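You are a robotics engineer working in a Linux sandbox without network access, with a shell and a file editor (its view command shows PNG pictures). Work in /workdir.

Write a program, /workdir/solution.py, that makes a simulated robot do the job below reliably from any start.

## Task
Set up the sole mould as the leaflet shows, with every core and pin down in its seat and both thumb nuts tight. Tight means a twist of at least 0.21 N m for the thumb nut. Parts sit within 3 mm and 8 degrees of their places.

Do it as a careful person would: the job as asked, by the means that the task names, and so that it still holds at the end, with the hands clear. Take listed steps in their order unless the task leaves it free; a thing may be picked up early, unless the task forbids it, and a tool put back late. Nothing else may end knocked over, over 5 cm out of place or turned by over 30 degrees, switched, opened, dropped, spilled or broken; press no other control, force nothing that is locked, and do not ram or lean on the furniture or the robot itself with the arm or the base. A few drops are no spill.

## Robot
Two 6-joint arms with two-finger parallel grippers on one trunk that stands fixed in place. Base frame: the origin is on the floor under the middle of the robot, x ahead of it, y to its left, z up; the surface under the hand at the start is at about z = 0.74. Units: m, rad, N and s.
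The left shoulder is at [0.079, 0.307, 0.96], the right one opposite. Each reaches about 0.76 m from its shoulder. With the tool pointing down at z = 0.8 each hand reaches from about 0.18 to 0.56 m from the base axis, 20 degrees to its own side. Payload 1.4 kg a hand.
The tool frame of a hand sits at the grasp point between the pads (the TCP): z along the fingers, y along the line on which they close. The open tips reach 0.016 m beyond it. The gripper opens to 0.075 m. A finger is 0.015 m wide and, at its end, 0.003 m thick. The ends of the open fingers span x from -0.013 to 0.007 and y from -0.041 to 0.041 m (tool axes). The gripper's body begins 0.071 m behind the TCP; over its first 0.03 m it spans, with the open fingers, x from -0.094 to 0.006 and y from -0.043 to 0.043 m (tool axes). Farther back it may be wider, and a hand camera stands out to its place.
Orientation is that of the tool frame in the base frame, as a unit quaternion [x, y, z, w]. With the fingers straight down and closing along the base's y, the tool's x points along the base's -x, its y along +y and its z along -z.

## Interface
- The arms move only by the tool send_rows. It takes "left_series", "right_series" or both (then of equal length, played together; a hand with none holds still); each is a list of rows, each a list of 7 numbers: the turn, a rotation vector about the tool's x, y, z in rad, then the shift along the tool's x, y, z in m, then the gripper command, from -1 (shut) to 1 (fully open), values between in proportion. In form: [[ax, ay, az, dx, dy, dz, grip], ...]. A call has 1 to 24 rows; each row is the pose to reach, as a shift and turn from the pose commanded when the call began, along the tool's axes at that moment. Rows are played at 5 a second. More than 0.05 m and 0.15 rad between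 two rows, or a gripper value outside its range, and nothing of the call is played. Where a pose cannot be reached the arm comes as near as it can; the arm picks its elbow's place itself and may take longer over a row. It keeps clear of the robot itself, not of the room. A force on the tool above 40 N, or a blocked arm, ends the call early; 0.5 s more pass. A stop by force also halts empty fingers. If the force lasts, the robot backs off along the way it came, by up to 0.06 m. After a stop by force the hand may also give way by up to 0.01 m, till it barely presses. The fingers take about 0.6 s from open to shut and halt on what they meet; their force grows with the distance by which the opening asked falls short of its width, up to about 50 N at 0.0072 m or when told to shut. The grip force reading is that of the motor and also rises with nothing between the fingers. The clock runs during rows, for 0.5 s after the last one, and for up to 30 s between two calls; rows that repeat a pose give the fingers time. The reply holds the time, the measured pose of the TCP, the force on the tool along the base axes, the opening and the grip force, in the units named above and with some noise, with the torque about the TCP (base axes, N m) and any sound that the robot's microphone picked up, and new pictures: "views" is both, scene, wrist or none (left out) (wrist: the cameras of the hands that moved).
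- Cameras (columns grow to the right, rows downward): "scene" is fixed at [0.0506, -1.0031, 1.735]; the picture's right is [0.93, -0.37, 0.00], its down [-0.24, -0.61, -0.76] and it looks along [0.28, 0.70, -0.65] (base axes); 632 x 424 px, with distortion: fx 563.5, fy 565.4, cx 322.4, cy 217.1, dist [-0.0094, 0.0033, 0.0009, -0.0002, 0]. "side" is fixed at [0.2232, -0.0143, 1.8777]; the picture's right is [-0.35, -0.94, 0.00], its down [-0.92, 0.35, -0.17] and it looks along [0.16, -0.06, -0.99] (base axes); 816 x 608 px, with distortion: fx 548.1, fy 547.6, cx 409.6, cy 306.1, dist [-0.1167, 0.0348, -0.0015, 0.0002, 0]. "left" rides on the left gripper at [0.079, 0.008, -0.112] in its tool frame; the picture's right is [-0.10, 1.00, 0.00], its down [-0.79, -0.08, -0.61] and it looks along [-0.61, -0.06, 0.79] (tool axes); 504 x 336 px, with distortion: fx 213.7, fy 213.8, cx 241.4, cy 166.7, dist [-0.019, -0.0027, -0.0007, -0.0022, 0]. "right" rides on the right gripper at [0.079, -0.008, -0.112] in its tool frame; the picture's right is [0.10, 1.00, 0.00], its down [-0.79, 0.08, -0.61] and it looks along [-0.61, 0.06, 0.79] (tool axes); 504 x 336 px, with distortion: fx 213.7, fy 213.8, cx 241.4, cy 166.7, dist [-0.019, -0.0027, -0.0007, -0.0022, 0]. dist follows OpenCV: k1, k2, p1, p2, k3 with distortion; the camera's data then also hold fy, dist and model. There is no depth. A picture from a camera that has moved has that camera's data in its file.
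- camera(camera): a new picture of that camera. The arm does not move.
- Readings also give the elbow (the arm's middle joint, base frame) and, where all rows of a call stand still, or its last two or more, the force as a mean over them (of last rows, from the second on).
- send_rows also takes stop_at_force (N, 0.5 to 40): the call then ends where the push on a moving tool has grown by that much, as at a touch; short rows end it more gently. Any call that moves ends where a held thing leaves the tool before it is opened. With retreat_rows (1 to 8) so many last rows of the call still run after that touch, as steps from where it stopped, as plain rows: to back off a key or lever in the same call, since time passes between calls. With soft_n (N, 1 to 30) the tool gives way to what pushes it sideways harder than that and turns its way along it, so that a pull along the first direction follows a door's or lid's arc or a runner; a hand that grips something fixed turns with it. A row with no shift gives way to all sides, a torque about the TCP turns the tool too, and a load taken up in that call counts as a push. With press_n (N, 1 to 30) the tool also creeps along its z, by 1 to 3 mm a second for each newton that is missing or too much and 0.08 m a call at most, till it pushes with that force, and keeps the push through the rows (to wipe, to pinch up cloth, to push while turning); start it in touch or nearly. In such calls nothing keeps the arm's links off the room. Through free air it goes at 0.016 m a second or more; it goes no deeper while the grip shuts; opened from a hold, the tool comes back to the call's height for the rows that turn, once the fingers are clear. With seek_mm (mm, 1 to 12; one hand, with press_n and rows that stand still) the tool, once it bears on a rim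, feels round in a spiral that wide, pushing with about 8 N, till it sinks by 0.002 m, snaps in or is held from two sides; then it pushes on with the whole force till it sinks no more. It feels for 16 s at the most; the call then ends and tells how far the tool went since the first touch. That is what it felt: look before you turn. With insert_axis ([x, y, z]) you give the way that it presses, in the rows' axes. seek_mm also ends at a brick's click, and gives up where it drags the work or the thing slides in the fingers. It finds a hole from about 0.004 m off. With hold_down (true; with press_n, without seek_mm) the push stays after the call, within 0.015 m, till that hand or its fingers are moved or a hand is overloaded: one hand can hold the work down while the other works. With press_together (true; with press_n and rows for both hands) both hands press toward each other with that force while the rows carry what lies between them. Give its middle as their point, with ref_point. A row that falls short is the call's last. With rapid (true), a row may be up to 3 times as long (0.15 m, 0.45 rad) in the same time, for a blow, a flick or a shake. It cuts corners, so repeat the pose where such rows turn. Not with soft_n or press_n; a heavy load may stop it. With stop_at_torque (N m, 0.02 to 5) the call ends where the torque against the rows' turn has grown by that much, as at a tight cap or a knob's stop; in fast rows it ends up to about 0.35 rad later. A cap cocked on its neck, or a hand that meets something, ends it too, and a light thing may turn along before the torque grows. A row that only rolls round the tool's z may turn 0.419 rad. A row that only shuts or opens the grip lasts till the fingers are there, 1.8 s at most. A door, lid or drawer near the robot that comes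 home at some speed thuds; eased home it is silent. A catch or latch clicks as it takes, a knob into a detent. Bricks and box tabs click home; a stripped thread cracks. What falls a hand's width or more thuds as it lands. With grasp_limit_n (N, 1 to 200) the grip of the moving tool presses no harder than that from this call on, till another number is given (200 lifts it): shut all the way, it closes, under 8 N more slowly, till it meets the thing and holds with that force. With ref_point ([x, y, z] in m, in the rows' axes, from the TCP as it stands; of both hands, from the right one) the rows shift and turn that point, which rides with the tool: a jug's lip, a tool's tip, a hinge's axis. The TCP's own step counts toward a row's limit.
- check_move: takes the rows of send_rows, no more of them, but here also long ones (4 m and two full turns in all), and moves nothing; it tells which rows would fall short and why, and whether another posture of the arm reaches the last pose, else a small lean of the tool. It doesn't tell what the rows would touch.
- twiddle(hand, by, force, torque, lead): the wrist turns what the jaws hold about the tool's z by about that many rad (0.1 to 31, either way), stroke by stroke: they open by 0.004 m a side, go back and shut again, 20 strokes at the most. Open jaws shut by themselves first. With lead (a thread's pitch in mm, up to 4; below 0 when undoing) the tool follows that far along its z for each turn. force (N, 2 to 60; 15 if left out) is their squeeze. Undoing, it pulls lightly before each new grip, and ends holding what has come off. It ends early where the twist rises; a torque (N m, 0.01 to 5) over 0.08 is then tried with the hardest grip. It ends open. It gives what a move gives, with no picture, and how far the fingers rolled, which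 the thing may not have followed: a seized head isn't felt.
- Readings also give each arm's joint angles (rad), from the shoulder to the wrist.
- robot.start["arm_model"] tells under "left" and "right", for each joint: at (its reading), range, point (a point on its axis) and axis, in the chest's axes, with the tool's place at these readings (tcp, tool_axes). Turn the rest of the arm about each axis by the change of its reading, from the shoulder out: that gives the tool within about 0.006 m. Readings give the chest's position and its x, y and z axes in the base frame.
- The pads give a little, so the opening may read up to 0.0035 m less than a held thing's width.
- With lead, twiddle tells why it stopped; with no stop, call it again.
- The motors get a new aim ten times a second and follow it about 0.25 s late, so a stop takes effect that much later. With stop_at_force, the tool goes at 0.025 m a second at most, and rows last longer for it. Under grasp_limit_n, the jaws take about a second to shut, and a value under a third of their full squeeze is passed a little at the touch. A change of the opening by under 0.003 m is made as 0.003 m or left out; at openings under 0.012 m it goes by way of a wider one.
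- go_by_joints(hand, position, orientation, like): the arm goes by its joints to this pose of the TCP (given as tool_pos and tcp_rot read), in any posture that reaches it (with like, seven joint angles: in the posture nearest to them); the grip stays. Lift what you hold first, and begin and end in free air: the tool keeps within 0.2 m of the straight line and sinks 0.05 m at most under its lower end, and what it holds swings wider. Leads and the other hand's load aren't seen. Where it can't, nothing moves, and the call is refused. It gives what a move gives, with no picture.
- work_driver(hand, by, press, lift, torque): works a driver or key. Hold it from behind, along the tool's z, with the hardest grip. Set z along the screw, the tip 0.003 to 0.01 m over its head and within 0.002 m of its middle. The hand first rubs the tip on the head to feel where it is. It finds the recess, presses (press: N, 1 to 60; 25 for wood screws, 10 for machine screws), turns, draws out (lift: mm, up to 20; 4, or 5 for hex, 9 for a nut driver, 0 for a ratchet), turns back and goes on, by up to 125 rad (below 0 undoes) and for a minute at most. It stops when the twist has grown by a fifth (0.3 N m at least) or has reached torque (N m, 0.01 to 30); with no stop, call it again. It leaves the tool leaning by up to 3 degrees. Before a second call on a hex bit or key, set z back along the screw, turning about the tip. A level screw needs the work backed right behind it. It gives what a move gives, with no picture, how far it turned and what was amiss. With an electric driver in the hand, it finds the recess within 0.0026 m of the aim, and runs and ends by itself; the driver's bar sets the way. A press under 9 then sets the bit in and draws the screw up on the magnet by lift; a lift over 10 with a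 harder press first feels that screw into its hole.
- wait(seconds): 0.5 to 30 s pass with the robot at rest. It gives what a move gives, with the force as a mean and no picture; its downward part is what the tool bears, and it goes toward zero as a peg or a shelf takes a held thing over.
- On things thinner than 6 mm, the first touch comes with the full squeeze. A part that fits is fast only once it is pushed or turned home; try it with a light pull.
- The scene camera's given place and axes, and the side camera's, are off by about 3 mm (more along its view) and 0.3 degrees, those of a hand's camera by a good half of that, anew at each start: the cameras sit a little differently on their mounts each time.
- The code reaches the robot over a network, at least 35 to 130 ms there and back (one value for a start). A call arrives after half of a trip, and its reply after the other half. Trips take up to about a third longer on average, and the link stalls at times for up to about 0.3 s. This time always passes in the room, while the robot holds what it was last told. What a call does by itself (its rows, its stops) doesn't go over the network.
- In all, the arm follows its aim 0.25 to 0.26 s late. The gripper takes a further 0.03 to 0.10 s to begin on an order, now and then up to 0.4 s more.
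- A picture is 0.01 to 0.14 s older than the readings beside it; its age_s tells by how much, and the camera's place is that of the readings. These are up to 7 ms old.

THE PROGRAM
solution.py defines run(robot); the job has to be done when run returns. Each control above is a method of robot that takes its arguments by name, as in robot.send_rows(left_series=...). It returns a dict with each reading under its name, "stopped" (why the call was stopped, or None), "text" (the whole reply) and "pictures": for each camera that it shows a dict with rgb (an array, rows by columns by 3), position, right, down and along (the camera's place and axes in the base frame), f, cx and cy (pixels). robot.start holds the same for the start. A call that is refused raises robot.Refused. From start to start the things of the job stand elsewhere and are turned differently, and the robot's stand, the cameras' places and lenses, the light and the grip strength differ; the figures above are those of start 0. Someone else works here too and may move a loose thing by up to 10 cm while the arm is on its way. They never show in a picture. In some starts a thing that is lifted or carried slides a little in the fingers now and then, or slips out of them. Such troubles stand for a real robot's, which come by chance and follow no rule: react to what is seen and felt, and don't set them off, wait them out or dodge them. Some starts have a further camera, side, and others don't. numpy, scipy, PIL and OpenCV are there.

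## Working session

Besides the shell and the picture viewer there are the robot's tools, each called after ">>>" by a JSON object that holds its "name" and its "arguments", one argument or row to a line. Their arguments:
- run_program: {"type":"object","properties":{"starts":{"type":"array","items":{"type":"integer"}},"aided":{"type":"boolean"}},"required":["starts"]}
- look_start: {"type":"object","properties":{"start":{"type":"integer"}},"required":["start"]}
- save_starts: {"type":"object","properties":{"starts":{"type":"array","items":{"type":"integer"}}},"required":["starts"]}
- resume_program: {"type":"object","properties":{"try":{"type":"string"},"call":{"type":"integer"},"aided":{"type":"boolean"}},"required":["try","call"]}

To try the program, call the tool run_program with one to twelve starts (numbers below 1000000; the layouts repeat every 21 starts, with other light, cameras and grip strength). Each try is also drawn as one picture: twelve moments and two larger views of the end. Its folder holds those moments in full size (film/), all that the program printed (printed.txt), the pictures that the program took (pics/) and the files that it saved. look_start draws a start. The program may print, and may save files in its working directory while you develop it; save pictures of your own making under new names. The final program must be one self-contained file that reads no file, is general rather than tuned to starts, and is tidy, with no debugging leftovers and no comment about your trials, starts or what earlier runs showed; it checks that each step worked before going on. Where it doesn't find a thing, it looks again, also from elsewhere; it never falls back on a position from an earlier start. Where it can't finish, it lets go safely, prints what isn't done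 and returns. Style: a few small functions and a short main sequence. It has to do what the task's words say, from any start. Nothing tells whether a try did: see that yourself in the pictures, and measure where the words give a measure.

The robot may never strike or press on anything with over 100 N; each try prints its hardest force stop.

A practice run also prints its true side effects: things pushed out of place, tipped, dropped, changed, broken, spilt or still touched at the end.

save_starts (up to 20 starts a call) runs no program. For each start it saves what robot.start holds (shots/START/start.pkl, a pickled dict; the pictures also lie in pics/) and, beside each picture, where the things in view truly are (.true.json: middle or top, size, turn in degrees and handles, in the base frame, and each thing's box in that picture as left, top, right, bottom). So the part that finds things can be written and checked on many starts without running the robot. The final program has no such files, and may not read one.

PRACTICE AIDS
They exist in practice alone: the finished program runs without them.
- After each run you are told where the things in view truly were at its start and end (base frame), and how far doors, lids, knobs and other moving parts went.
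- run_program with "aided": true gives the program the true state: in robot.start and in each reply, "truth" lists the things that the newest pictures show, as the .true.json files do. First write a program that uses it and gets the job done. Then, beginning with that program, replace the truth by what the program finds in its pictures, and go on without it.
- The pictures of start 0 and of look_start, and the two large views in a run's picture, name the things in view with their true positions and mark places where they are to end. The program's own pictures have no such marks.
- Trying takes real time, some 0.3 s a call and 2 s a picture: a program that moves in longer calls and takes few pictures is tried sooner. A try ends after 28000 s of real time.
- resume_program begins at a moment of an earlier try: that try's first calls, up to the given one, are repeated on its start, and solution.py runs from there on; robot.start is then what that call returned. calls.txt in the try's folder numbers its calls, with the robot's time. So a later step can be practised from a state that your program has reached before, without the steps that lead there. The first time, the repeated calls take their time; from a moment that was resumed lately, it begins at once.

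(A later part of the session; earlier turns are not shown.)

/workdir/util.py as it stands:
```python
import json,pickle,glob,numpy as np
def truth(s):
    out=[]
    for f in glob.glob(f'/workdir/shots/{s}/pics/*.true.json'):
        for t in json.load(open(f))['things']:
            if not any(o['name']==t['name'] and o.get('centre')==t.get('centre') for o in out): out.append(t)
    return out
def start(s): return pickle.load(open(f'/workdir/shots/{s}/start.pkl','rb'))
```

```bash
cd /workdir; cat src/vision.py src/world.py
```

```text
# ---------------------------------------------------------------- pictures

CELL = 0.0025
GRID = np.stack(np.meshgrid(0.12 + np.arange(336) * CELL, -0.72 + np.arange(576) * CELL, indexing="ij"), -1)


class View:
    """A picture with its lens, the pose of its camera and the pixels that the hand blocks."""

    def __init__(self, picture):
        self.rgb = cv2.GaussianBlur(np.float32(picture["rgb"]), (0, 0), 0.6)
        self.f = np.array([picture["f"], picture.get("fy", picture["f"])])
        self.c = np.array([picture["cx"], picture["cy"]])
        self.dist = np.array(picture.get("dist", np.zeros(5)), float)
        axes = np.array([picture["right"], picture["down"], picture["along"]]).T
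        self.T = pose(picture["position"], Rotation.from_matrix(axes).as_matrix())
        self.blocked = np.zeros(self.rgb.shape[:2], np.uint8)

    def project(self, points):
        local = apply(inv(self.T), points)
        xy = local[..., :2] / np.maximum(local[..., 2:], np.linalg.norm(local[..., :2], axis=-1, keepdims=True) / 2 + 1e-6)
        x, y = xy[..., 0], xy[..., 1]
        r2 = x * x + y * y
        k1, k2, p1, p2, k3 = self.dist
        radial = 1 + r2 * (k1 + r2 * (k2 + r2 * k3))
        u = x * radial + 2 * p1 * x * y + p2 * (r2 + 2 * x * x)
        v = y * radial + p1 * (r2 + 2 * y * y) + 2 * p2 * x * y
        return np.stack([u, v], -1) * self.f + self.c

    def cover(self, layers, T):
        """The pixels that a part covers."""
        mask = np.zeros_like(self.blocked)
        for layer in layers:
            for z in np.linspace(layer.bottom, layer.top, 9 * (layer.top > layer.bottom)):
                polygons = [np.int32(self.project(apply(T, lifted(line, z))) * 8) for line in layer.outlines]
                cv2.fillPoly(mask, polygons, 1, shift=3)
        return mask

    def edges(self, layers, T):
        """The edges of a part that this view would show, in the base frame."""
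        found = []
        for layer in layers:
            if layer.ink != UNSEEN:
                edges = moved(layer.contour(apply(inv(T), self.T[:3, 3])), T)
                others = [other for other in layers if other is not layer and other.walls]
                found.append(self.outside(edges, self.cover(others, T)) if layer.walls and others else edges)
        return np.vstack(found)

    def outside(self, edges, mask):
        return edges[lookup(mask, self.project(edges[:, :3]), 0) == 0]


def moved(edges, T):
    return np.hstack([apply(T, edges[:, :3]), edges[:, 3:6] @ T[:3, :3].T, edges[:, 6:9] @ T[:3, :3].T, edges[:, 9:]])


def lookup(image, pixels, outside=1):
    u, v = np.rint(pixels[..., 0]).astype(int), np.rint(pixels[..., 1]).astype(int)
    inside = (u >= 3) & (v >= 3) & (u < image.shape[1] - 3) & (v < image.shape[0] - 3)
    return np.where(inside, image[v * inside, u * inside], outside)


def grown(mask, pixels):
    return cv2.dilate(mask, cv2.getStructuringElement(cv2.MORPH_ELLIPSE, (2 * pixels + 1,) * 2))


def edge_pixels(view, edges):
    """Pixel, outward normal and length in pixels of each edge."""
    at = view.project(edges[:, :3])
    step = (view.project(edges[:, :3] + edges[:, 3:6] * 0.1) - at) * 10
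    length = np.linalg.norm(step, axis=1) + 1e-9
    normal = step[:, ::-1] * [1, -1] / length[:, None]
    out = view.project(edges[:, :3] + edges[:, 6:9] * 1e-4) - at
    return at, normal * np.sign((normal * out).sum(1))[:, None], np.minimum(length, 4)


def find_edges(view, at, normal, ink, reach):
    """Offset along each normal to where the ink falls off most, and how clear that edge is."""
    offsets = np.arange(-reach - 1.5, reach + 1.6, 0.5)
    line = np.float32(at[:, None] + normal[:, None] * offsets[:, None])
    colours = cv2.remap(view.rgb, line, None, cv2.INTER_CUBIC, borderMode=cv2.BORDER_REPLICATE)
    level = (colours * ink[:, None]).sum(2)
    fall = level[:, :-4] - level[:, 4:]
    clear = fall / (colours.mean(2)[:, 2:-2] + 25)
    peak = (fall[:, 1:-1] >= fall[:, :-2]) & (fall[:, 1:-1] > fall[:, 2:]) & (lookup(view.blocked, line[:, 3:-3]) == 0)
    offsets, clear = offsets[3:-3], np.where(peak, clear[:, 1:-1], 0)
    best = np.argmax(clear / (1 + (offsets / reach) ** 2), 1)
    rows = np.arange(len(at))
    a, b, c = (fall[rows, best + k] for k in range(3))
    shift = np.clip(0.25 * (a - c) / np.minimum(a - 2 * b + c, -1e-6), -0.25, 0.25)
    return offsets[best] + shift, np.clip((clear[rows, best] - 0.03) / 0.09, 0, 1)


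@dataclass
class Fit:
    """How edges have to move to lie on a picture."""
    motion: np.ndarray      # shift and turn about the centre of the fit
    info: np.ndarray        # how firmly the picture tells that motion
    share: float = 0.0      # the part of the edges in view that matches
    length: float = 0.0     # pixels of edge in view


def fit_edges(view, edges, centre, spread, reaches=(6, 4, 3, 2, 2), guess=None):
    """Moves the edges onto the picture. The columns of spread are the motions to be expected."""
    x = np.r_[np.zeros(spread.shape[1]) if guess is None else guess, 0]
    fit = Fit(np.zeros(6), np.zeros((6, 6)))
    for reach in reaches:
        now = moved(edges, twist(spread @ x[:-1], centre))
        now = now[lookup(view.blocked, view.project(now[:, :3])) == 0]
        if len(now) < 5:
            return Fit(np.zeros(6), np.zeros((6, 6)))
        at, normal, size = edge_pixels(view, now)
        offset, clear = find_edges(view, at, normal, now[:, 9:], reach)
        slope = ((view.project(now[:, :3] + np.eye(3)[:, None] * 1e-5) - at) * normal).sum(2).T * 1e5
        blur = np.full(len(at), 0.25)  # the last unknown: all edges seem to lie a little farther out or in
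        J = np.c_[slope, np.cross(now[:, :3] - centre, slope), blur]
        A, dx = np.c_[J[:, :6] @ spread, blur], 0 * x
        for width in (reach, reach / 2, reach / 4):
            weight = size * clear / (1 + ((offset - A @ dx) / width) ** 2) ** 2
            dx = np.linalg.solve(A.T * weight @ A + np.eye(len(x)), A.T @ (weight * offset) - x)
        x[:-1] += dx[:-1]
        match = (clear > 0.2) / (1 + (offset - A @ dx) ** 4 / 0.4)
        H = J.T * weight @ J
        info = H[:6, :6] - np.outer(H[6, :6], H[6, :6]) / (H[6, 6] + 1)
        fit = Fit(spread @ x[:-1], info, size @ match / size.sum(), size.sum())
    return fit


def search_edges(view, edges, centre, spread, tries=4000):
    """Like fit_edges, from farther off: many motions are scored and the best ones refined."""
    at, normal, _ = edge_pixels(view, edges)
    near = np.flatnonzero(np.all(np.abs(at - view.c) < view.c + 20, 1))
    if len(near) < 5:
        return Fit(np.zeros(6), np.zeros((6, 6)))
    near = near[::len(near) // 150 + 1]
    guesses = np.random.default_rng(0).uniform(-2, 2, (tries, spread.shape[1]))
    motions = guesses @ spread.T
    points = np.einsum("kij,nj->kni", Rotation.from_rotvec(motions[:, 3:]).as_matrix(), edges[near, :3] - centre)
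    at = view.project(points + centre + motions[:, None, :3])
    soft = cv2.GaussianBlur(view.rgb, (0, 0), 1.5)
    inner, outer = (cv2.remap(soft, np.float32(at + k * normal[near]), None, cv2.INTER_LINEAR) for k in (-2, 2))
    fall = ((inner - outer) * edges[near, 9:]).sum(2) / ((inner + outer).mean(2) / 2 + 25)
    score = (np.clip(fall, -0.05, 0.15) * (lookup(view.blocked, at) == 0)).sum(1)
    fits = [fit_edges(view, edges, centre, spread, guess=guesses[k]) for k in np.argsort(-score)[:8]]
    return max(fits, key=lambda fit: fit.share ** 2 * fit.length)


def ink_slopes(view, ink, z):
    """The picture laid flat at a height: for each cell the way that an ink falls off, as a complex number."""
    at = view.project(np.dstack([GRID, np.full(GRID.shape[:2], z)]))
    soft = cv2.GaussianBlur(cv2.remap(view.rgb, np.float32(at), None, cv2.INTER_LINEAR), (0, 0), 1.0)
    dx, dy = np.gradient(soft @ np.float32(ink))
    slope = -(dx + 1j * dy) / (soft.mean(2) + 25) * (grown(np.uint8(lookup(view.blocked, at)), 2) == 0)
    return np.complex64(slope / (np.abs(slope) + 0.04))


def likely_poses(view, layers, rest, allowed, count=5):
    """The poses, over the whole table, at which the outline of a part in this resting pose shows best."""
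    edges = np.vstack([moved(layer.contour(apply(inv(rest), [0.01, 0.02, 9])), rest) for layer in layers])
    inks = {tuple(ink) for ink in edges[:, 9:]} - {UNSEEN}
    spectra = {ink: fft.fft2(ink_slopes(view, ink, np.median(edges[:, 2]))) for ink in inks}
    place, out = edges[:, 0] + 1j * edges[:, 1], (edges[:, 6] + 1j * edges[:, 7]) * np.linalg.norm(edges[:, 3:6], axis=1)
    yaws = np.linspace(0, 2 * np.pi, 4 * int(np.abs(place).max() / CELL / 2 + 3), endpoint=False)
    scores = []
    for turn in np.exp(1j * yaws):
        cells = np.rint(place * turn / CELL)
        total = 0
        for ink, spectrum in spectra.items():
            pattern, own = np.zeros_like(spectrum), np.all(edges[:, 9:] == ink, 1)
            np.add.at(pattern, (cells[own].real.astype(int), cells[own].imag.astype(int)), out[own] * turn)
            total = total + spectrum * fft.fft2(pattern).conj()
        scores.append(fft.ifft2(total).real * allowed)
    scores, poses = np.array(scores), []
    for _ in range(count):
        k, i, j = np.unravel_index(np.argmax(scores), scores.shape)
        poses.append(flat(*GRID[i, j], 0, yaws[k]) @ rest)
        alike = np.cos(yaws - yaws[k]) > (0.8 if np.ptp(np.abs(place[:16])) > 1e-4 else -2)
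        scores[alike, max(i - 5, 0):i + 6, max(j - 5, 0):j + 6] = 0
    return poses


def refine(view, layers, T, spread):
    """The pose near T at which a part matches the picture best, and the last fit."""
    for reaches in ((6, 4, 3), (3, 2, 2)):
        fit = fit_edges(view, view.edges(layers, T), T[:3, 3], spread, reaches)
        T = twist(fit.motion, T[:3, 3]) @ T
    return T, fit


FINGER = np.array([[-45.5, 0, -45], [-17.7, 0, 0.4], [-4.45, 0, 15.1], [5.9, 0, 15.25], [6.95, 2.3, 14.75],
                   [7.1, 7.1, -12.55], [7.35, 21.95, -49], [7, 27, -64], [-60, 27, -75], [-70, 0, -75]]) / 1000


def finger_edges(opening):
    """The edges of the fingers that their own camera shows, in the tool frame."""
    rows = []
    for side in (1, -1):
        corners = (FINGER + [0, opening / 2, 0]) * [1, side, 1]
        outward = [[0, -side, 0]] * 3 + [UP] + [[0, side, 0]] * 2
        for a, b, out, count in zip(corners, corners[1:], outward, (12, 6, 3, 2, 10, 16)):
            rows += [np.r_[a + (b - a) * (k + 0.5) / count, (b - a) / count, out, DARK] for k in range(count)]
    return np.array(rows)


def hand_mask(view, tool, opening):
    """The pixels that a hand covers in its own camera."""
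    mask = np.zeros_like(view.blocked)
    finger = FINGER + [0, opening / 2, 0]
    body = np.array([[0.007, opening / 2 + 0.027, -0.06], [0, 0.05, -0.073], [-0.06, 0.06, -0.075], [0, 0.05, -0.11]])
    pieces = finger[1:6], finger[[0, 1, 5, 6, 7, 8, 9]], np.vstack([body, body * [1, -1, 1]])
    for points, side in product(pieces, (1, -1)):
        pixels = view.project(apply(tool, points * [1, side, 1]))
        cv2.fillConvexPoly(mask, cv2.convexHull(np.int32(np.rint(pixels))), 1)
    return grown(mask, 2)


def true_mount(view, given, opening):
    """Where a camera truly sits on its hand, from the fingers in its picture."""
    view.T = given
    view.blocked[int(0.69 * len(view.blocked)):] = 1
    spread = np.diag(np.repeat([0.002, 0.003], 3))
    fit = fit_edges(view, finger_edges(opening), given[:3, 3], spread, (14, 10, 6, 3, 2, 2))
    return inv(twist(fit.motion, given[:3, 3])) @ given if fit.share > 0.4 else given


# ---------------------------------------------------------------- what lies where

MATCH = 0.58
PLANAR = np.eye(6)[:, [0, 1, 5]]
SCATTER = np.diag(np.repeat([0.0006, 0.002], 3) ** 2)
ARM_DOUBT = np.r_[7, 10, 10, [30] * 3, [12] * 12, 7, 7, 2, 6, 6, [0.7] * 3, [2] * 3, [1] * 6, [0.6] * 3, [2] * 3] / 1000


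@dataclass(eq=False)
class Thing:
    """A part, placed relative to its parent: the plate, the rack, an arm, or None for the table."""
    name: str
    kind: Kind
    seat: np.ndarray = None
    parent: object = None
    local: np.ndarray = None
    slots: np.ndarray = None

    @property
    def known(self):
        return self.local is not None and getattr(self.parent, "known", True)

    @property
    def T(self):
        return self.local if self.parent is None else self.parent.T @ self.local

    @property
    def place(self):
        return self.T[:3, 3]


def list_parts(rack):
    """The loose parts, in the leaflet's order."""
    def seat(x, y, sunk):
        return flat(x / 1000, y / 1000, PLATE_TOP - sunk)

    def racked(name, kind, x, y, slot):
        return Thing(name, kind, seat(x, y, kind.depth), rack, flat(*np.divide(slot, 1000), 0.006))

    def handed(kind, side):
        return kind if side > 0 else kind.mirrored()

    sides = (("left", -1), ("right", 1))
    return [
        *(Thing(f"{name} heel core", HEEL, seat(s * SOLE_X, -53.9, HEEL.depth)) for name, s in sides),
        *(Thing(f"{name} toe core", handed(TOE, s), seat(s * SOLE_X, 53, TOE.depth)) for name, s in sides),
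        *(racked(f"{name} size stamp", STAMP, s * SOLE_X, -18.2, (20 * s, -62)) for name, s in sides),
        *(racked(f"{which} strap pin of the {name} sole", PIN, s * SOLE_X + 20 * k, 7.8, (20 * k, 2 + 20 * s))
          for (name, s), (which, k) in product(sides, sides)),
        racked("sprue bush", BUSH, 0, -24.1, (0, 64)),
        *(Thing(f"{name} ring", handed(RING, s), seat(s * SOLE_X, 0, 0)) for name, s in sides),
        *(Thing(f"{name} thumb nut", NUT, seat(s * SOLE_X, STUD_Y, NUT.depth - STUD_TOP)) for name, s in sides)]


class World:
    """The things, and one Kalman filter over their places on the table and the errors of both arms."""

    def __init__(self, robot):
        self.robot = robot
        self.plate, self.rack = Thing("plate", PLATE), Thing("pin rack", RACK)
        self.parts = list_parts(self.rack)
        self.things = [self.plate, self.rack, *self.parts]
        self.arms = [Arm(self, hand, np.arange(len(ARM_DOUBT)) + k * len(ARM_DOUBT)) for k, hand in enumerate(SIDE)]
        for k, thing in enumerate(self.things):
            thing.slots = 2 * len(ARM_DOUBT) + 3 * k + np.arange(3)
        self.P = np.diag(np.r_[ARM_DOUBT, ARM_DOUBT, np.zeros(3 * len(self.things))] ** 2)

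    def blur(self, slots, keep, noise):
        self.P[slots] *= keep
        self.P[:, slots] *= keep
        self.P[np.ix_(slots, slots)] += noise

    def put(self, thing, T, doubt=0.005):
        """Notes that a thing lies free, about there."""
        thing.parent, thing.local = None, T
        self.blur(thing.slots, 0, np.diag([doubt, doubt, 0 if thing.kind.round else doubt * 5]) ** 2)

    def known(self):
        return [thing for thing in self.things if thing.known]

    def edges(self, view, thing, covers):
        """The edges of a thing and of what stands in it, without those that other things may hide."""
        found = []
        for member in self.known():
            if thing in (member, member.parent):
                others = [mask for other, mask in covers.items() if other not in (member, member.parent)]
                found.append(view.outside(view.edges(member.kind.layers, member.T), sum(others, 0 * view.blocked)))
        return np.vstack(found)

    def covers(self, view):
        return {thing: grown(view.cover(thing.kind.layers, thing.T), 2) for thing in self.known()}

    def relation(self, arm, thing, scatter=1 / 16):
        """How the filter's unknowns move a thing as a hand sees it, and the spread of that motion."""
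        tool, A = arm.model(arm.q, arm.play)
        H = np.zeros((6, len(self.P)))
        H[:, arm.slots], H[:, thing.slots] = -lever(thing.place - tool[:3, 3]) @ A, PLANAR
        rest = H[:, arm.slots[-6:]]
        return H, H @ self.P @ H.T + rest @ SCATTER @ rest.T * scatter

    def correct(self, dx):
        for arm in self.arms:
            arm.errors += dx[arm.slots]
        for thing in self.known():
            if thing.parent is None:
                thing.local = twist(PLANAR @ dx[thing.slots], thing.place) @ thing.local

    def learn(self, arm, thing, fit):
        """Takes in where a hand's camera has shown a thing."""
        info, dx = fit.info / 4, np.zeros(len(self.P))
        in_tool = inv(arm.T) @ twist(fit.motion, thing.place) @ thing.T
        surprise = fit.motion @ np.linalg.solve(np.eye(6) + info @ self.relation(arm, thing)[1], info) @ fit.motion
        if surprise > 30 and thing is self.plate:
            self.blur(arm.slots[-6:], 1, SCATTER * 9)
        elif surprise > 30:
            self.put(thing, thing.T)
        note("learn", thing=thing.name, surprise=surprise, share=fit.share, length=fit.length, motion=fit.motion)  # dev
        for _ in range(2):
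            H, S = self.relation(arm, thing)
            gain = self.P @ H.T @ np.linalg.solve(np.eye(6) + info @ S, info)
            step = gain @ (difference(arm.T @ in_tool, thing.T) + H @ dx) - dx
            self.correct(step)
            dx += step
        drop = gain @ H @ self.P
        self.P -= (drop + drop.T) / 2

    def sight(self, arm, view, thing, covers):
        """Looks for a thing where it should be, and learns from it. Tells whether it is there."""
        edges, S = self.edges(view, thing, covers), self.relation(arm, thing)[1]
        at, _, size = edge_pixels(view, edges)
        enough = np.clip(0.45 * size.sum(), 40, 200)
        if size @ (lookup(view.blocked, at) == 0) < enough:
            return False
        fit = fit_edges(view, edges, thing.place, 2 * np.linalg.cholesky(S))
        if fit.share < MATCH or S[3, 3] > 0.01 ** 2:
            wider = np.linalg.cholesky(self.relation(arm, thing, 16)[1])
            fit = max(fit, search_edges(view, edges, thing.place, wider), key=lambda f: f.share ** 2 * f.length)
        if fit.share < MATCH or fit.length < 0.8 * enough:
            note("miss", thing=thing.name, share=fit.share, length=fit.length)  # dev
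            return False
        self.learn(arm, thing, fit)
        view.T = arm.T @ arm.mount
        return True

    def look(self, arm):
        """Takes a picture with a hand and learns from it. Gives the view and the things that it confirms."""
        view = arm.picture()
        covers = self.covers(view)
        near = [thing for thing in self.known() if thing.parent is None and covers[thing].any()
                and np.linalg.norm(thing.place - view.T[:3, 3]) < 0.5]
        seen = [thing for thing in near if self.sight(arm, view, thing, covers)]
        note("look", hand=arm.hand, tool=arm.T, cam=view.T, opening=arm.opening, seen=[t.name for t in seen], held=arm.held and arm.held.name,  # dev
             things={t.name: t.T for t in self.known()}, q=arm.q, aim=arm.aim)  # dev
        return view, seen

    def heights(self, without=()):
        """How high the things stand over each cell of the table, with a margin round them."""
        top = np.full(GRID.shape[:2], TABLE, np.float32)
        for thing in set(self.known()) - set(without):
            for layer in thing.kind.layers:
                rims = [apply(thing.T, lifted(line, layer.top)) for line in layer.outlines]
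                cells = [np.int32((rim[:, :2] - GRID[0, 0]) / CELL * 8)[:, ::-1] for rim in rims]
                top = np.maximum(top, cv2.fillPoly(0 * top, cells, float(rims[0][:, 2].max()), shift=3))
        return grown(top, 1)

    def detect(self, view, thing, tilt, within):
        """Searches a whole picture for a thing that lies on the table. Gives the poses that match it."""
        heights = self.heights([thing, *(part for part in self.parts if part.parent is thing)])
        layers, eye = thing.kind.layers, view.T[:3, 3]
        allowed = (heights < TABLE + 0.001) & (np.hypot(np.linalg.norm(GRID - eye[:2], axis=2), eye[2] - TABLE) < within)
        spread = np.diag([0.005, 0.005, 0.002 + tilt / 5, tilt, tilt, 0.15])
        found = matches(view, layers, likely_poses(view, layers, flat(z=TABLE), allowed), spread)
        note("detect", thing=thing.name, T=found[0][1], score=found[0][0])  # dev
        return [flat(*eye + (T[:3, 3] - eye) * (TABLE - eye[2]) / (T[2, 3] - eye[2]), yaw_of(T))
                for score, T in found if score > thing.kind.match and height_at(heights, T[:3, 3]) < TABLE + 0.001]


def height_at(heights, points):
    return lookup(heights, ((points[..., :2] - GRID[0, 0]) / CELL)[..., ::-1], TABLE)


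def matches(view, layers, poses, spread):
    """The poses, refined and scored, the best first. A part that is much out of sight scores less."""
    scored = []
    for T, fit in (refine(view, layers, T, spread) for T in poses):
        whole = edge_pixels(view, view.edges(layers, T))[2].sum()
        scored.append((fit.share * min(1.0, fit.length / whole / 0.6), T))
    return sorted(scored, key=lambda match: -match[0])


def may_be_twin(view, kind, T):
    """Tells whether the toe core at a pose could be that of the other foot."""
    poses, spread = [T @ flat(yaw=k * np.pi / 2) for k in range(4)], np.diag([0.003, 0.003, 0.002, 0.005, 0.005, 0.15])
    return matches(view, kind.mirrored().layers, poses, spread)[0][0] > matches(view, kind.layers, [T], spread)[0][0] - 0.08
```

```bash
cd /workdir; cat src/arm.py src/plan.py
```

```text
# ---------------------------------------------------------------- moving an arm

STIFFNESS = np.array([80, 80, 80, 10, 10, 10.0])
BAND = np.array([7, 32, 21, 25, 17, 15]) / 1000       # how far friction makes a joint trail its aim
SAG = np.array([0, -8, 0, -3, 0, 0]) / 1000
BACKLASH = np.array([2, 0.5, 0.5, 1, 1.5, 1]) / 1000
KICK = np.array([18, 65, 40, 38, 30, 28]) / 1000      # a short kick of the aim that just stirs a joint
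KICK_GAIN = np.array([0.3, 0.5, 0.5, 0.25, 0.27, 0.33])
KICK_SCATTER = np.array([2.5, 5, 7, 3, 2, 1.5]) / 1000
WIDEST = 0.075


class Arm:
    """An arm: its readings, the model of their errors, and its moves."""

    def __init__(self, world, hand, slots):
        self.world, self.robot, self.hand, self.slots = world, world.robot, hand, slots
        self.base = LINKS[0] * [1, SIDE[hand], 1]
        self.errors = np.r_[np.zeros(22), -10, np.zeros(6), -3, -1.5, -0.7, -1.3, -2.5, -1.3, np.zeros(6)] / 1000
        self.held, self.grip, self.play = None, 1.0, np.zeros(6)
        start = self.robot.start
        self.q = self.aim = joints_from_reading(hand, start["arm_model"][hand]["at"])
        self.opening = start[hand + "_grip_width"]
        view = View(start["pictures"][hand])
        self.given_mount = inv(forward(hand, self.q)) @ view.T
        self.mount = true_mount(view, self.given_mount, self.opening)

    def model(self, q, play=0):
        """The true pose of the tool at these readings, and how it depends on the errors: those of the joints,
        the stand and the tool, the play in the gears, and a rest that holds only near the present posture."""
        x = self.errors
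        by_joint = np.hstack([np.eye(6), np.diag(np.sin(q)), np.diag(np.cos(q))])
        q = q + by_joint @ x[:18] + play * x[29:35]
        T = forward(self.hand, q)
        J = jacobian(self.hand, q, T[:3, 3])
        A = np.hstack([J @ by_joint, lever(T[:3, 3] - self.base)[:, :5], np.kron(np.eye(2), T[:3, :3]), J * play, np.eye(6)])
        return twist(np.r_[x[18:23], 0], self.base) @ twist(x[35:], T[:3, 3]) @ T @ pose(x[23:26], rot(x[26:29])), A

    @property
    def T(self):
        return self.model(self.q, self.play)[0]

    @property
    def place(self):
        return self.T[:3, 3]

    def solve(self, T):
        """The readings at which the tool truly has this pose."""
        q = inverse(self.hand, T)
        for _ in range(3):
            q = inverse(self.hand, forward(self.hand, q) @ inv(self.model(q)[0]) @ T)
        return q

    def solve_near(self, T):
        """Like solve, but draws the pose toward the arm's base until it is within reach."""
        inward = (self.base - T[:3, 3]) * [1, 1, 0]
        for share in np.arange(0, 0.3, 0.004):
            q = self.solve(pose(inward * share) @ T)
            if q[2] > Q_MIN[2] + 0.08:
                break
        return np.clip(q, Q_MIN, Q_MAX)

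    def take_reading(self, q):
        keep = np.exp(-np.linalg.norm(q - self.q) / 0.7)
        self.errors[35:] *= keep
        self.world.blur(self.slots[35:], keep, SCATTER * (1 - keep ** 2))
        self.q, self.play = q, np.clip((self.aim - self.rest(q)) / BAND, -1, 1)

    def take_reply(self, reply):
        self.take_reading(read_joints(self.hand, reply))
        self.opening = reply[self.hand + "_grip_width"]
        slack = jacobian(self.hand, self.q, self.place) * BACKLASH / 2
        self.world.blur(self.slots[35:], 1, slack @ slack.T)
        note("state", hand=self.hand, q=self.q, aim=self.aim, tool=self.T, rest=self.rest(self.q), held=self.held and self.held.name, opening=self.opening)  # dev

    def picture(self):
        view = View(self.robot.camera(camera=self.hand)["pictures"][self.hand])
        self.take_reading(inverse(self.hand, view.T @ inv(self.given_mount)))
        view.T = self.T @ self.mount
        view.blocked = hand_mask(view, self.T, self.opening)
        return view

    def rest(self, q, push=(0, 0, 0)):
        """The aim at which the joints just bear the load at q, and add a push at the tool."""
        tool = forward(self.hand, q)
        torque = jacobian(self.hand, q, tool[:3, 3])[:3].T @ push
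        if self.held:
            torque += jacobian(self.hand, q, (tool @ self.held.local)[:3, 3])[2] * self.held.kind.mass * 9.81
        return q + SAG + torque / STIFFNESS

    def anchor(self):
        """Aims at where the arm stands, so that the commanded pose is known again."""
        self.aim = np.clip(self.q, Q_MIN, Q_MAX)
        T = forward(self.hand, self.aim)
        self.take_reply(self.robot.go_by_joints(hand=self.hand, position=T[:3, 3].tolist(),
                                                orientation=Rotation.from_matrix(T[:3, :3]).as_quat().tolist()))

    def send(self, aims):
        """Plays joint aims, one a row."""
        aims = np.clip(aims, Q_MIN, Q_MAX)
        note("send", hand=self.hand, aims=aims, q=self.q)  # dev
        for first in range(0, len(aims), 24):
            back = inv(forward(self.hand, self.aim))
            steps = [back @ forward(self.hand, q) for q in aims[first:first + 24]]
            rows = [[*rotvec(D[:3, :3]).tolist(), *D[:3, 3].tolist(), self.grip] for D in steps]
            reply = self.robot.send_rows(**{self.hand + "_series": rows}, rapid=True)
            self.aim = aims[first:first + 24][-1]
            self.take_reply(reply)
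            if reply["stopped"] or "out of reach" in reply["text"]:
                self.anchor()
                raise Trouble(f"the {self.hand} arm stopped: {reply['stopped'] or 'out of reach'}")

    def follow(self, path):
        """Goes through joint angles, with the aim ahead by what friction and load take."""
        aims, way, last = [], np.zeros(6), self.q
        for q in path:
            way, last = np.clip(way + (q - last) / 0.005, -1, 1), q
            aims.append(self.rest(q) + way * BAND)
        self.send(aims + aims[-1:])

    def swing(self, goal):
        """Goes by the joints, without dipping under the lower end of the way."""
        ends = [forward(self.hand, q)[:3, 3] for q in (self.q, goal)]
        rows = max(np.abs(goal - self.q).max() / 0.16, np.linalg.norm(ends[1] - ends[0]) / 0.028)
        path = [self.q + (goal - self.q) * share for share in eased(rows)]
        for q in path:
            place = forward(self.hand, q)[:3, 3]
            q[1] += max(0, min(ends[0][2], ends[1][2]) - place[2]) / min(jacobian(self.hand, q, place)[2, 1], -0.2)
        self.follow(path)

    def glide(self, T, step=0.012):
        """Takes the tool to a pose along a straight line."""
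        start = self.T
        motion = difference(T, start)
        rows = max(np.linalg.norm(motion[:3]) / step, np.linalg.norm(motion[3:]) / 0.15)
        self.follow([self.solve_near(twist(motion * share, start[:3, 3]) @ start) for share in eased(rows)])

    def nudge(self, dq, extra):
        """Moves joints by less than their friction band, with a short kick."""
        way, rest = np.sign(dq), self.rest(self.q)
        kick = way * KICK + dq / KICK_GAIN + extra
        self.send([rest - 0.8 * way * BAND, rest + kick, rest - 0.8 * way * BAND, rest + dq / 2])

    def set_jaws(self, opening):
        self.grip = float(np.clip(2 * opening / WIDEST - 1, -1, 1))
        self.send([self.rest(self.q)] * 4)


def eased(rows):
    """Shares of a way that starts and ends gently."""
    count = int(rows) + 3
    return 0.5 - 0.5 * np.cos(np.pi * np.arange(1, count + 1) / count)


# ---------------------------------------------------------------- choosing grips and viewpoints

PAD = np.array([0.0005, 0, 0.008])
LEANS = np.arange(-20, 50, 3) * DEG
CARRY = TABLE + 0.1


@dataclass
class Carry:
    """A way to move a part: the arm, the pose of the tool on the part, and the pose that the part ends in."""
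    arm: Arm
    grip: tuple
    hold: np.ndarray
    goal: np.ndarray
    cost: float


def hold_pose(kind, grip, lean):
    """The pose of the tool on a part."""
    R = tool_turn(grip[2], lean)
    return pose([*(grip[:2] - (R @ PAD)[:2]), kind.tips - (FINGER[1:5] @ R[2]).min()], R)


def hand_points(opening):
    """Points on the fingers, the gripper's body and the camera, in the tool frame."""
    finger = np.vstack([np.linspace(a, b, 8) for a, b in zip(FINGER, np.roll(FINGER, -1, 0))]) + [0, opening / 2, 0]
    body = list(product(np.linspace(-0.094, 0.006, 8), np.linspace(0, 0.05, 5), [-0.068]))
    camera = list(product([0.06, 0.08, 0.103], np.linspace(0, 0.032, 5), [-0.092, -0.11, -0.135]))
    half = np.vstack([finger, body, camera])
    return np.vstack([half, half * [1, -1, 1]])


def strain(arm, tool, heights, points):
    """How awkward a tool pose is; infinite where it is out of reach or the hand would touch something."""
    if leeway(inverse(arm.hand, pose((arm.base - tool[:3, 3]) * 0.04) @ tool)) < -0.02:
        return np.inf
    q, points = arm.solve(tool), apply(tool, points)
    floor = height_at(heights, points)
    if leeway(q) < 0.1 or q[2] < -1.1 or np.any(points[:, 2] < floor + 0.001):
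        return np.inf
    return 0.05 / leeway(q) ** 2


def open_width(grip):
    return min(grip[3] + 0.018, WIDEST)


def best_carry(arms, kind, start, goal, heights):
    """The least awkward way to take a part from one pose to another with one grip, or None."""
    found = []
    for arm, lean in product(arms, LEANS):
        holds = [hold_pose(kind, grip, lean) for grip in kind.grips]
        taking = [strain(arm, start @ hold, heights, hand_points(open_width(grip))) for grip, hold in zip(kind.grips, holds)]
        if min(taking) == np.inf:
            continue
        setting = [strain(arm, goal @ hold, heights, hand_points(grip[3] + 0.01)) for grip, hold in zip(kind.grips, holds)]
        for i, k in product(range(len(holds)), repeat=2):
            if i == k or kind.round:
                turn = kind.grips[k][2] - kind.grips[i][2]
                cost = taking[i] + setting[k] + ((lean + 0.2) / 0.6) ** 2 + (3 if kind is STAMP else 0.05) * (i != k)
                found.append((cost, arm, kind.grips[i], holds[i], turn))
    cost, arm, grip, hold, turn = min(found, key=lambda way: way[0], default=[np.inf] * 5)
    return Carry(arm, grip, hold, goal @ flat(yaw=turn), cost) if cost < np.inf else None


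def clear_spot(world, heights):
    """A free place on the table in front of the plate, where both arms reach."""
    room = cv2.distanceTransform(np.uint8(heights < TABLE + 0.001), cv2.DIST_L2, 5) * CELL
    wish = [world.plate.place[0] - 0.225, 0]
    cost = np.linalg.norm(GRID - wish, axis=2) - 3 * np.minimum(room, 0.085)
    return GRID[np.unravel_index(np.argmin(cost), cost.shape)]


def plan_carry(world, part, arms):
    """The next carry toward a part's seat, and whether it ends there; else it ends on the table, for a new grip."""
    heights, seat = world.heights([part]), world.plate.T @ part.seat
    direct = best_carry(arms, part.kind, part.T, seat, heights)
    if direct and direct.cost < 4:
        return direct, True
    ways = [(direct.cost, direct, True)] if direct else []
    for yaw in np.array([0] if part.kind.round else [0, 30, -30, 60, -60]) * DEG:
        stop = flat(*clear_spot(world, heights), TABLE, yaw) @ pose(R=seat[:3, :3])
        first, second = best_carry(world.arms, part.kind, part.T, stop, heights), best_carry(arms, part.kind, stop, seat, heights)
        if first and second:
            ways.append((0.3 * first.cost + second.cost + 1, first, False))
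    if not ways:
        raise Trouble("no grip reaches it")
    return min(ways, key=lambda way: way[0])[1:]


def viewpoints(arm, point, distance):
    """Joint angles from which a hand's camera sees a point, the steepest views first."""
    found, aim = [], arm.mount[:3, :3] @ [0, -0.15, 1]
    for heading, lean in product(np.arange(-150, 151, 15) * DEG, np.arange(-35, 30, 7) * DEG):
        R = tool_turn(heading, lean)
        tool = pose(point - R @ (aim * distance + arm.mount[:3, 3]), R)
        tool[2, 3] = max(tool[2, 3], CARRY)
        q = inverse(arm.hand, tool)
        if leeway(q) > 0.12 and tool[0, 3] > 0.28 and tool[1, 3] * SIDE[arm.hand] > -0.15:
            found.append(((R @ aim)[2] + 0.05 * abs(q[5]), q))
    return [q for _, q in sorted(found, key=lambda view: view[0])]
```

```bash
cd /workdir; cat src/job.py; cat dev.py ed.py
```

```text
# ---------------------------------------------------------------- finding things

def rise(arm, height=CARRY):
    if arm.place[2] < height - 0.015:
        arm.glide(pose(UP * (height - arm.place[2])) @ arm.T)


def park(arm):
    home = inverse(arm.hand, pose([0.3, 0.42 * SIDE[arm.hand], TABLE + 0.19], tool_turn(0, 0)))
    if np.abs(arm.q - home).max() > 0.1:
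        rise(arm)
        arm.swing(home)


def travel(world, arm, q):
    """Takes an arm to a posture above the things, with the other arm out of its way."""
    for other in world.arms:
        if other is not arm:
            park(other)
    rise(arm)
    arm.swing(q)


def recognise(world, arm, view, things):
    """Searches a hand's picture for the things whose place isn't known."""
    for thing in things:
        if thing.local is None:
            A = arm.model(arm.q)[1][3:5]
            tilt = np.sqrt(np.max(A @ world.P[np.ix_(arm.slots, arm.slots)] @ A.T))
            for T in world.detect(view, thing, tilt, 0.45):
                world.put(thing, T, 0.01)
                if not (thing.kind.twin and may_be_twin(view, thing.kind, T)) and world.sight(arm, view, thing, world.covers(view)):
                    break
                thing.local = None


def survey(world, arm, point, things, choice=0):
    views = viewpoints(arm, np.r_[point[:2], TABLE], 0.3)
    if views:
        travel(world, arm, views[choice * 7 % len(views)])
        recognise(world, arm, world.look(arm)[0], things)


def nearer_arm(world, place):
    return min(world.arms, key=lambda arm: np.linalg.norm(arm.base[:2] - place[:2]))


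def locate(world, thing):
    """Finds a thing anew: where a fixed camera suggests, else by looking over the whole table."""
    thing.parent = thing.local = None
    for choice in range(2):
        for name in set(world.robot.start["pictures"]) - set(SIDE):
            view = View(world.robot.camera(camera=name)["pictures"][name])
            for T in world.detect(view, thing, 0.005, np.inf)[:1]:
                survey(world, nearer_arm(world, T[:3, 3]), T[:3, 3], [thing], choice)
            if thing.known:
                return
        for point in np.array(list(product([0.62, 0.4], [0.28, 0, -0.36]))):
            survey(world, nearer_arm(world, point), point, [thing], choice)
            if thing.known:
                return
    raise Trouble("it is nowhere to be seen")


def calibrate(world, arm):
    """Looks at the plate from several sides, to learn the errors of an arm."""
    side, count = SIDE[arm.hand], 0
    for x, y, z, heading, lean in [(-10, 3, 15, -20, 0), (-6, 3, 10, 75, -15), (-2, 2, 9, -20, 35), (-8, 5, 10, -120, -10)]:
        place = world.plate.place + np.array([x, y * side, z]) / 100 + UP * PLATE_TOP
        travel(world, arm, arm.solve_near(pose(place, tool_turn(heading * side * DEG, lean * DEG))))
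        count += world.plate in world.look(arm)[1]
    if count < 2:
        raise Trouble(f"the {arm.hand} hand doesn't see the plate")


# ---------------------------------------------------------------- taking and setting down

def best_step(J, error):
    """The joint steps that leave the least error, given how unsure a step of each joint is."""
    options = []
    for chosen in map(np.array, product((0, 1), repeat=6)):
        A = J * chosen
        dq = np.linalg.solve(A.T @ A + np.eye(6) / 0.1 ** 2, A.T @ error)
        options.append((np.sum((error - A @ dq) ** 2) + np.sum((A * KICK_SCATTER) ** 2) / 2 + 9e9 * (not chosen.any()), dq))
    return min(options, key=lambda option: option[0])[1]


def trim(arm, measure, weights, tries=12):
    """Nudges an arm until the weighted error that measure gives is within one. Tells whether it got there."""
    extra = np.zeros((2, 6))
    for _ in range(tries):
        point, error = measure()
        note("trim", error=error, weighted=weights @ error)  # dev
        if np.abs(weights @ error).max() < 1:
            return True
        dq = best_step(weights @ jacobian(arm.hand, arm.q, point), weights @ error)
        before, way = arm.q, (np.int32(dq > 0), np.arange(6))
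        if np.abs(dq).max() > 0.03:
            dq *= min(1, 0.15 / np.abs(dq).max())
            arm.follow([before + dq * share for share in eased(0)])
        else:
            arm.nudge(dq, extra[way] * (dq != 0))
            note("nudge", dq=dq, got=arm.q - before, extra=extra[way] * (dq != 0), hand=arm.hand, q=before, held=arm.held and arm.held.name)  # dev
            extra[way] += np.clip((dq - (arm.q - before)) / KICK_GAIN / 2, -0.01, 0.01) * (dq != 0)
    return False


def confirm(world, arm, part):
    """Makes sure with a hand's camera that a part still lies where it did."""
    carrier = part.parent or part
    view, seen = world.look(arm)
    if carrier not in seen:
        carrier.local = None
        recognise(world, arm, view, [carrier])
        raise Trouble("it is not where it was")


def take(world, part, carry):
    arm = carry.arm
    arm.grip = 2 * open_width(carry.grip) / WIDEST - 1
    tool = part.T @ carry.hold
    travel(world, arm, arm.solve_near(pose(UP * (CARRY - tool[2, 3])) @ tool))
    for height in (0.028, 0):
        confirm(world, arm, part)
        arm.glide(pose(UP * height) @ part.T @ carry.hold)

    def measure():
        confirm(world, arm, part)
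        return arm.place, difference(part.T @ carry.hold, arm.T)

    jaws = tool[:3, 1]
    axes = np.array([np.cross(jaws, UP), jaws, UP])
    trim(arm, measure, np.kron(np.eye(2), axes) / np.array([[0.0025, 0.0025, 0.002, 0.025, 0.03, 0.04]]).T, 8)
    arm.set_jaws(0)
    if abs(arm.opening - carry.grip[3]) > 0.005:
        raise Trouble("the jaws didn't close on it")
    world.look(arm)
    local = inv(arm.T) @ part.T
    local[1, 3] -= apply(local, [*carry.grip[:2], part.kind.tips + 0.005])[1]
    if part.parent is world.rack:
        world.put(world.rack, world.rack.T, 0.003)
    part.parent, part.local, arm.held = arm, local, part
    note("took", thing=part.name, local=local)  # dev
    arm.glide(pose(UP * 0.025) @ arm.T, 0.004)
    world.look(arm)  # dev
    rise(arm, CARRY + 0.01)


def check_hold(world, arm):
    """Looks at what a hand holds and at the things round it."""
    part = arm.held
    view, _ = world.look(arm)
    if arm.opening < 0.004:
        raise Trouble("it slipped out of the fingers")
    R = arm.T[:3, :3]
    spread = lever(part.place - arm.place) @ np.kron(np.eye(2), R) @ np.diag([0.001, 0.0005, 0.001, 0.01, 0.02, 0.01])
    T, fit = refine(view, part.kind.layers, part.T, spread)
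    note("inhand", thing=part.name, T=T, share=fit.share, length=fit.length, d=difference(inv(arm.T) @ T, part.local))  # dev
    if fit.share > 0.5 and not part.kind.round:
        part.local = inv(arm.T) @ T


def bring(world, arm, goal):
    """Carries the held part to above its goal, keeping it on this side of the plate's far edge."""
    part, plate = arm.held, world.plate.T
    beyond = apply(inv(plate) @ part.T, lifted(part.kind.layers[0].outlines[0], 0))[:, 1].max() - 0.125
    if beyond > 0:
        arm.glide(pose(-plate[:3, 1] * beyond) @ arm.T, 0.02)
    tool = goal @ inv(part.local)
    travel(world, arm, arm.solve_near(pose(UP * (CARRY + 0.01 - tool[2, 3])) @ tool))
    check_hold(world, arm)


def let_go(arm):
    arm.held = None
    arm.set_jaws(arm.opening + 0.012)


def lay_down(world, arm, goal):
    """Sets the held part on the table."""
    part = arm.held
    arm.glide(pose(UP * 0.012) @ goal @ inv(part.local))
    arm.glide(pose(UP * -0.003) @ goal @ inv(part.local), 0.004)
    T = part.T
    world.put(part, flat(*T[:2, 3], TABLE, yaw_of(T)))
    let_go(arm)
    rise(arm)


def lead_error(world, part, seat, height):
    """The leading point of a held part, and how it has to move to stand so high over its seat."""
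    lead = pose(part.kind.lead)
    now = part.T @ lead
    return now[:3, 3], difference(pose(UP * height) @ world.plate.T @ seat @ lead, now)


def insert(world, arm, seat):
    """Lowers the held part into its seat, given on the plate."""
    part = arm.held
    hover = part.kind.depth + 0.005

    def measure():
        check_hold(world, arm)
        point, error = lead_error(world, part, seat, hover)
        return point, error + np.r_[slant * 0.005, np.zeros(4)]

    for _ in range(3):
        arc = jacobian(arm.hand, arm.solve(world.plate.T @ seat @ inv(part.local)), apply(world.plate.T @ seat, part.kind.lead + UP * hover))[:3, 1]
        slant = arc[:2] / arc[2]
        arm.glide(pose([*slant * 0.005, hover]) @ world.plate.T @ seat @ inv(part.local))
        shear = np.eye(6)
        shear[:2, 2] = -slant
        yaw = 0.1 if part.kind.round else 0.008 if part.kind.depth > 0.02 else 0.02
        trim(arm, measure, shear / np.array([[0.0006, 0.0006, 0.003, 0.025, 0.025, yaw]]).T)
        arm.follow([arm.q + np.eye(6)[1] * 0.012 / -arc[2] * share for share in eased(2)])
        check_hold(world, arm)
        error = lead_error(world, part, seat, 0)[1]
        note("lowered", thing=part.name, error=error)  # dev
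        if -error[2] < part.kind.depth - 0.0025:
            for push in (2, 5):
                q = arm.solve(pose(UP * error[2]) @ arm.T)
                aim = arm.rest(q, -UP * push) + np.clip((q - arm.q) / 0.005, -1, 1) * BAND
                arm.send([aim + BAND * [1, 0, 1, 1, 1, 1] * np.cos(k * np.pi / 2 + np.array([0, 0, 1.5, 1.5, 0, 1])) for k in range(8)] + [aim])
                check_hold(world, arm)
                error = lead_error(world, part, seat, 0)[1]
                note("pushed", thing=part.name, error=error)  # dev
            return
        arm.glide(pose(UP * 0.015) @ arm.T)


def fit_part(world, part):
    carrier = part.parent or part
    if not carrier.known:
        locate(world, carrier)
    carry, final = plan_carry(world, part, world.arms)
    note("plan", thing=part.name, hand=carry.arm.hand, grip=carry.grip, hold=carry.hold, cost=carry.cost, final=final)  # dev
    seat = inv(world.plate.T) @ carry.goal
    take(world, part, carry)
    bring(world, carry.arm, carry.goal)
    if not final:
        lay_down(world, carry.arm, carry.goal)
        return False
    insert(world, carry.arm, seat)
    part.parent, part.local = world.plate, seat
    let_go(carry.arm)
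    world.look(carry.arm)  # dev
    rise(carry.arm)
    world.look(carry.arm)
    return True


def run(robot):
    robot = logged(robot)  # dev
    world = World(robot)
    for arm in world.arms:
        arm.anchor()
    locate(world, world.plate)
    for arm in world.arms[::-1]:
        calibrate(world, arm)
        survey(world, arm, [0.55, 0.33 * SIDE[arm.hand]], world.things)
    for part in world.parts:
        for _ in range(4):
            try:
                if fit_part(world, part):
                    break
            except Trouble as trouble:
                note("trouble", thing=part.name, text=str(trouble))  # dev
                for arm in world.arms:
                    if arm.held or arm.grip < -0.99:
                        let_go(arm)
                        if part.parent is arm:
                            part.parent = part.local = None
import sys,os,glob,json,pickle,time
sys.path.insert(0,'/workdir')
from util import *
for _f in ('kin','log','shapes','vision','world','arm','plan','job'):
    if os.path.exists(f'/workdir/src/{_f}.py'): exec(compile(open(f'/workdir/src/{_f}.py').read(),f'src/{_f}.py','exec'))
np.set_printoptions(suppress=True,linewidth=200,precision=4)
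def raw(v): return np.clip(v.rgb,0,255).astype(np.uint8)
def ortho(v,T,xr,yr,res):
    xs=np.arange(xr[0],xr[1],res);ys=np.arange(yr[1],yr[0],-res)
    X,Y=np.meshgrid(xs,ys)
    uv=v.project(apply(T,np.stack([X,Y,0*X],-1))).astype(np.float32)
    return cv2.remap(raw(v),uv[...,0],uv[...,1],cv2.INTER_CUBIC)
def save(name,im,k=1):
    if k!=1: im=cv2.resize(im,None,fx=k,fy=k,interpolation=cv2.INTER_CUBIC if k>1 else cv2.INTER_AREA)
    cv2.imwrite(f'/workdir/v/{name}.png',im[...,::-1] if im.ndim==3 else im)
def grid(ims,n):
    ims=list(ims)
    while len(ims)%n: ims.append(np.zeros_like(ims[0]))
    return np.vstack([np.hstack(ims[i:i+n]) for i in range(0,len(ims),n)])
def load(run):
    f=open(sorted(glob.glob(f'/workdir/runs/{run}/log.pkl')+glob.glob(f'/workdir/runs/{run}*/log.pkl'),key=len)[0],'rb');L=[]
    while True:
        try: L.append(pickle.load(f))
        except Exception: return L
gam=lambda im,g=0.6:(255*(im/255.)**g).astype(np.uint8)
def draw(v,E,k=3,g=0.7,col=(255,0,0),im=None):
    if im is None: im=cv2.resize(gam(raw(v),g),None,fx=k,fy=k,interpolation=cv2.INTER_CUBIC)
    at=v.project(E[:,:3]);at=at[lookup(v.blocked,at)==0]
    for u in np.rint((at+0.5)*k-0.5).astype(int):
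        if 0<=u[0]<im.shape[1] and 0<=u[1]<im.shape[0]: im[u[1]:u[1]+1+(k>3),u[0]:u[0]+1+(k>3)]=col
    return im
class Fake:
    def __init__(s,st): s.start=st
def true_world(s):
    w=World(Fake(start(s)));w.put(w.plate,flat(0.579,-0.05,TABLE,-np.pi/2));tr=truth(s)
    key=lambda n:'heel' if 'heel' in n else 'nut' if 'nut' in n else n.replace('mould ','')
    for t in w.things[1:]:
        if t.parent is None:
            for o in tr:
                if key(o['name'])==key(t.name): w.put(t,flat(*o['centre'][:2],TABLE,o['yaw']*DEG));tr.remove(o);break
    return w
def lean_of(H): return np.arctan2(-H[2,0],-H[2,2])/DEG
def fmt(x,k=1000,d=1): return '['+' '.join(f'{v*k:.{d}f}' for v in x)+']'
def xyz(T): return fmt(T[:3,3])+f' yaw {np.arctan2(T[1,0],T[0,0])/DEG:.0f} tilt {np.arccos(np.clip(T[2,2],-1,1))/DEG:.1f}'
def story(run,a=0,b=10**9,kinds=None,L=None):
    for n,g,r,c in L or load(run):
        if not a<=c<=b: continue
        if r and r.get('stopped'): print(c,'STOPPED',r['stopped'])
        if r and n!='start':
            for k in r:
                if 'sound' in k or 'heard' in k: print(c,k,r[k])
        if kinds and n not in kinds.split(): continue
        if n=='learn': print(c,n,g['thing'],f"sur {g['surprise']:.0f} sh {g['share']:.2f} len {g['length']:.0f}",fmt(g['motion']))
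        elif n=='state': print(c,n,g['hand'][0],fmt(g['tool'][:3,3]),'q',fmt(g['q'],1000,0),'lag',fmt(g['aim']-g['rest'],1000,0),f"{g['opening']*1000:.1f}")
        elif n=='plan': print(c,n,g['thing'],g['hand'],f"lean {lean_of(g['hold']):.0f} head {g['grip'][2]/DEG:.0f} cost {g['cost']:.1f}",g['final'])
        elif n=='look': print(c,n,g['hand'],g['seen'])
        elif r is None and n!='send':
            print(c,n,*[f'{k}='+(xyz(v) if getattr(v,'shape',0)==(4,4) else fmt(v) if isinstance(v,np.ndarray) else f'{v:.3g}' if isinstance(v,float) else str(v)) for k,v in g.items() if k not in('weighted','q','hand','held')])
KINDS={t.name:t.kind for t in list_parts(None)};KINDS.update({'plate':PLATE,'pin rack':RACK})
def looks(run,L=None):
    out={};pic=None
    for n,g,r,c in L or load(run):
        if n=='camera': pic=r['pictures'][g['camera']];tr=r.get('truth')
        if n=='look': out[c]=dict(g,pic=pic,truth=tr,c=c)
    return out
def view_of(g):
    v=View(g['pic']);v.T=g['cam'];v.blocked=hand_mask(v,g['tool'],g['opening']);return v
def overlay(g,k=2,crop=None,lines=True,gm=0.7):
    v=view_of(g);im=cv2.resize(gam(g['pic']['rgb'],gm),None,fx=k,fy=k,interpolation=cv2.INTER_CUBIC)
    if lines:
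        for n,T in g['things'].items(): draw(v,v.edges(KINDS[n].layers,T),k,im=im,col=(0,255,255) if n==g['held'] else (255,0,0))
    if crop: im=np.ascontiguousarray(im[crop[1]*k:crop[3]*k,crop[0]*k:crop[2]*k])
    cv2.putText(im,str(g['c']),(3,16),0,0.6,(255,255,0),2);return im
def sub(f,a,b,n=1):
    p=f'/workdir/src/{f}.py';s=open(p).read()
    assert s.count(a)>=1,(f,a)
    assert n==0 or s.count(a)==n,(f,a,s.count(a))
    open(p,'w').write(s.replace(a,b))
def fn(f,name,new):
    """replaces a function or method"""
    import ast
    p=f'/workdir/src/{f}.py';s=open(p).read();L=s.split('\n')
    N=[n for n in ast.walk(ast.parse(s)) if isinstance(n,(ast.FunctionDef,ast.ClassDef)) and n.name==name]
    assert len(N)==1,(name,len(N));n=N[0]
    a=min([n.lineno]+[d.lineno for d in n.decorator_list])-1;b=n.end_lineno
    if not new:
        while L[a-1]=='': a-=1
    open(p,'w').write('\n'.join(L[:a]+(new.strip('\n').split('\n') if new else [])+L[b:]))
```

```bash
cd /workdir; ls runs exp old v | head -150; ls runs/009_start4; cat util.py
```

```text
exp:
a3.py
all_items.pkl
avg.py
ba.py
base.py
c1.py
cal_items.pkl
cores.py
e1.py
e2.py
e3.py
e4.py
err.py
err2.py
finger.py
finger2.py
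plate.py
plate2.py
plate_avg.npy
plate_items.pkl
plate_th.npy
poses.pkl
rack.py
ring.py
rows.pkl
side_avg.npy

old:
dev.py
src

runs:
003_start2
004_start0
005_start2
005_start32
005_start9
006_start1
006_start7
007_start3
007_start5
008_start12
008_start4
008_start6
009_start12
009_start4
009_start6

v:
a.png
b.png
c.png
calls.txt
film
film.png
log.pkl
pics
printed.txt
solution.py
import json,pickle,glob,numpy as np
def truth(s):
    out=[]
    for f in glob.glob(f'/workdir/shots/{s}/pics/*.true.json'):
        for t in json.load(open(f))['things']:
            if not any(o['name']==t['name'] and o.get('centre')==t.get('centre') for o in out): out.append(t)
    return out
def start(s): return pickle.load(open(f'/workdir/shots/{s}/start.pkl','rb'))
```

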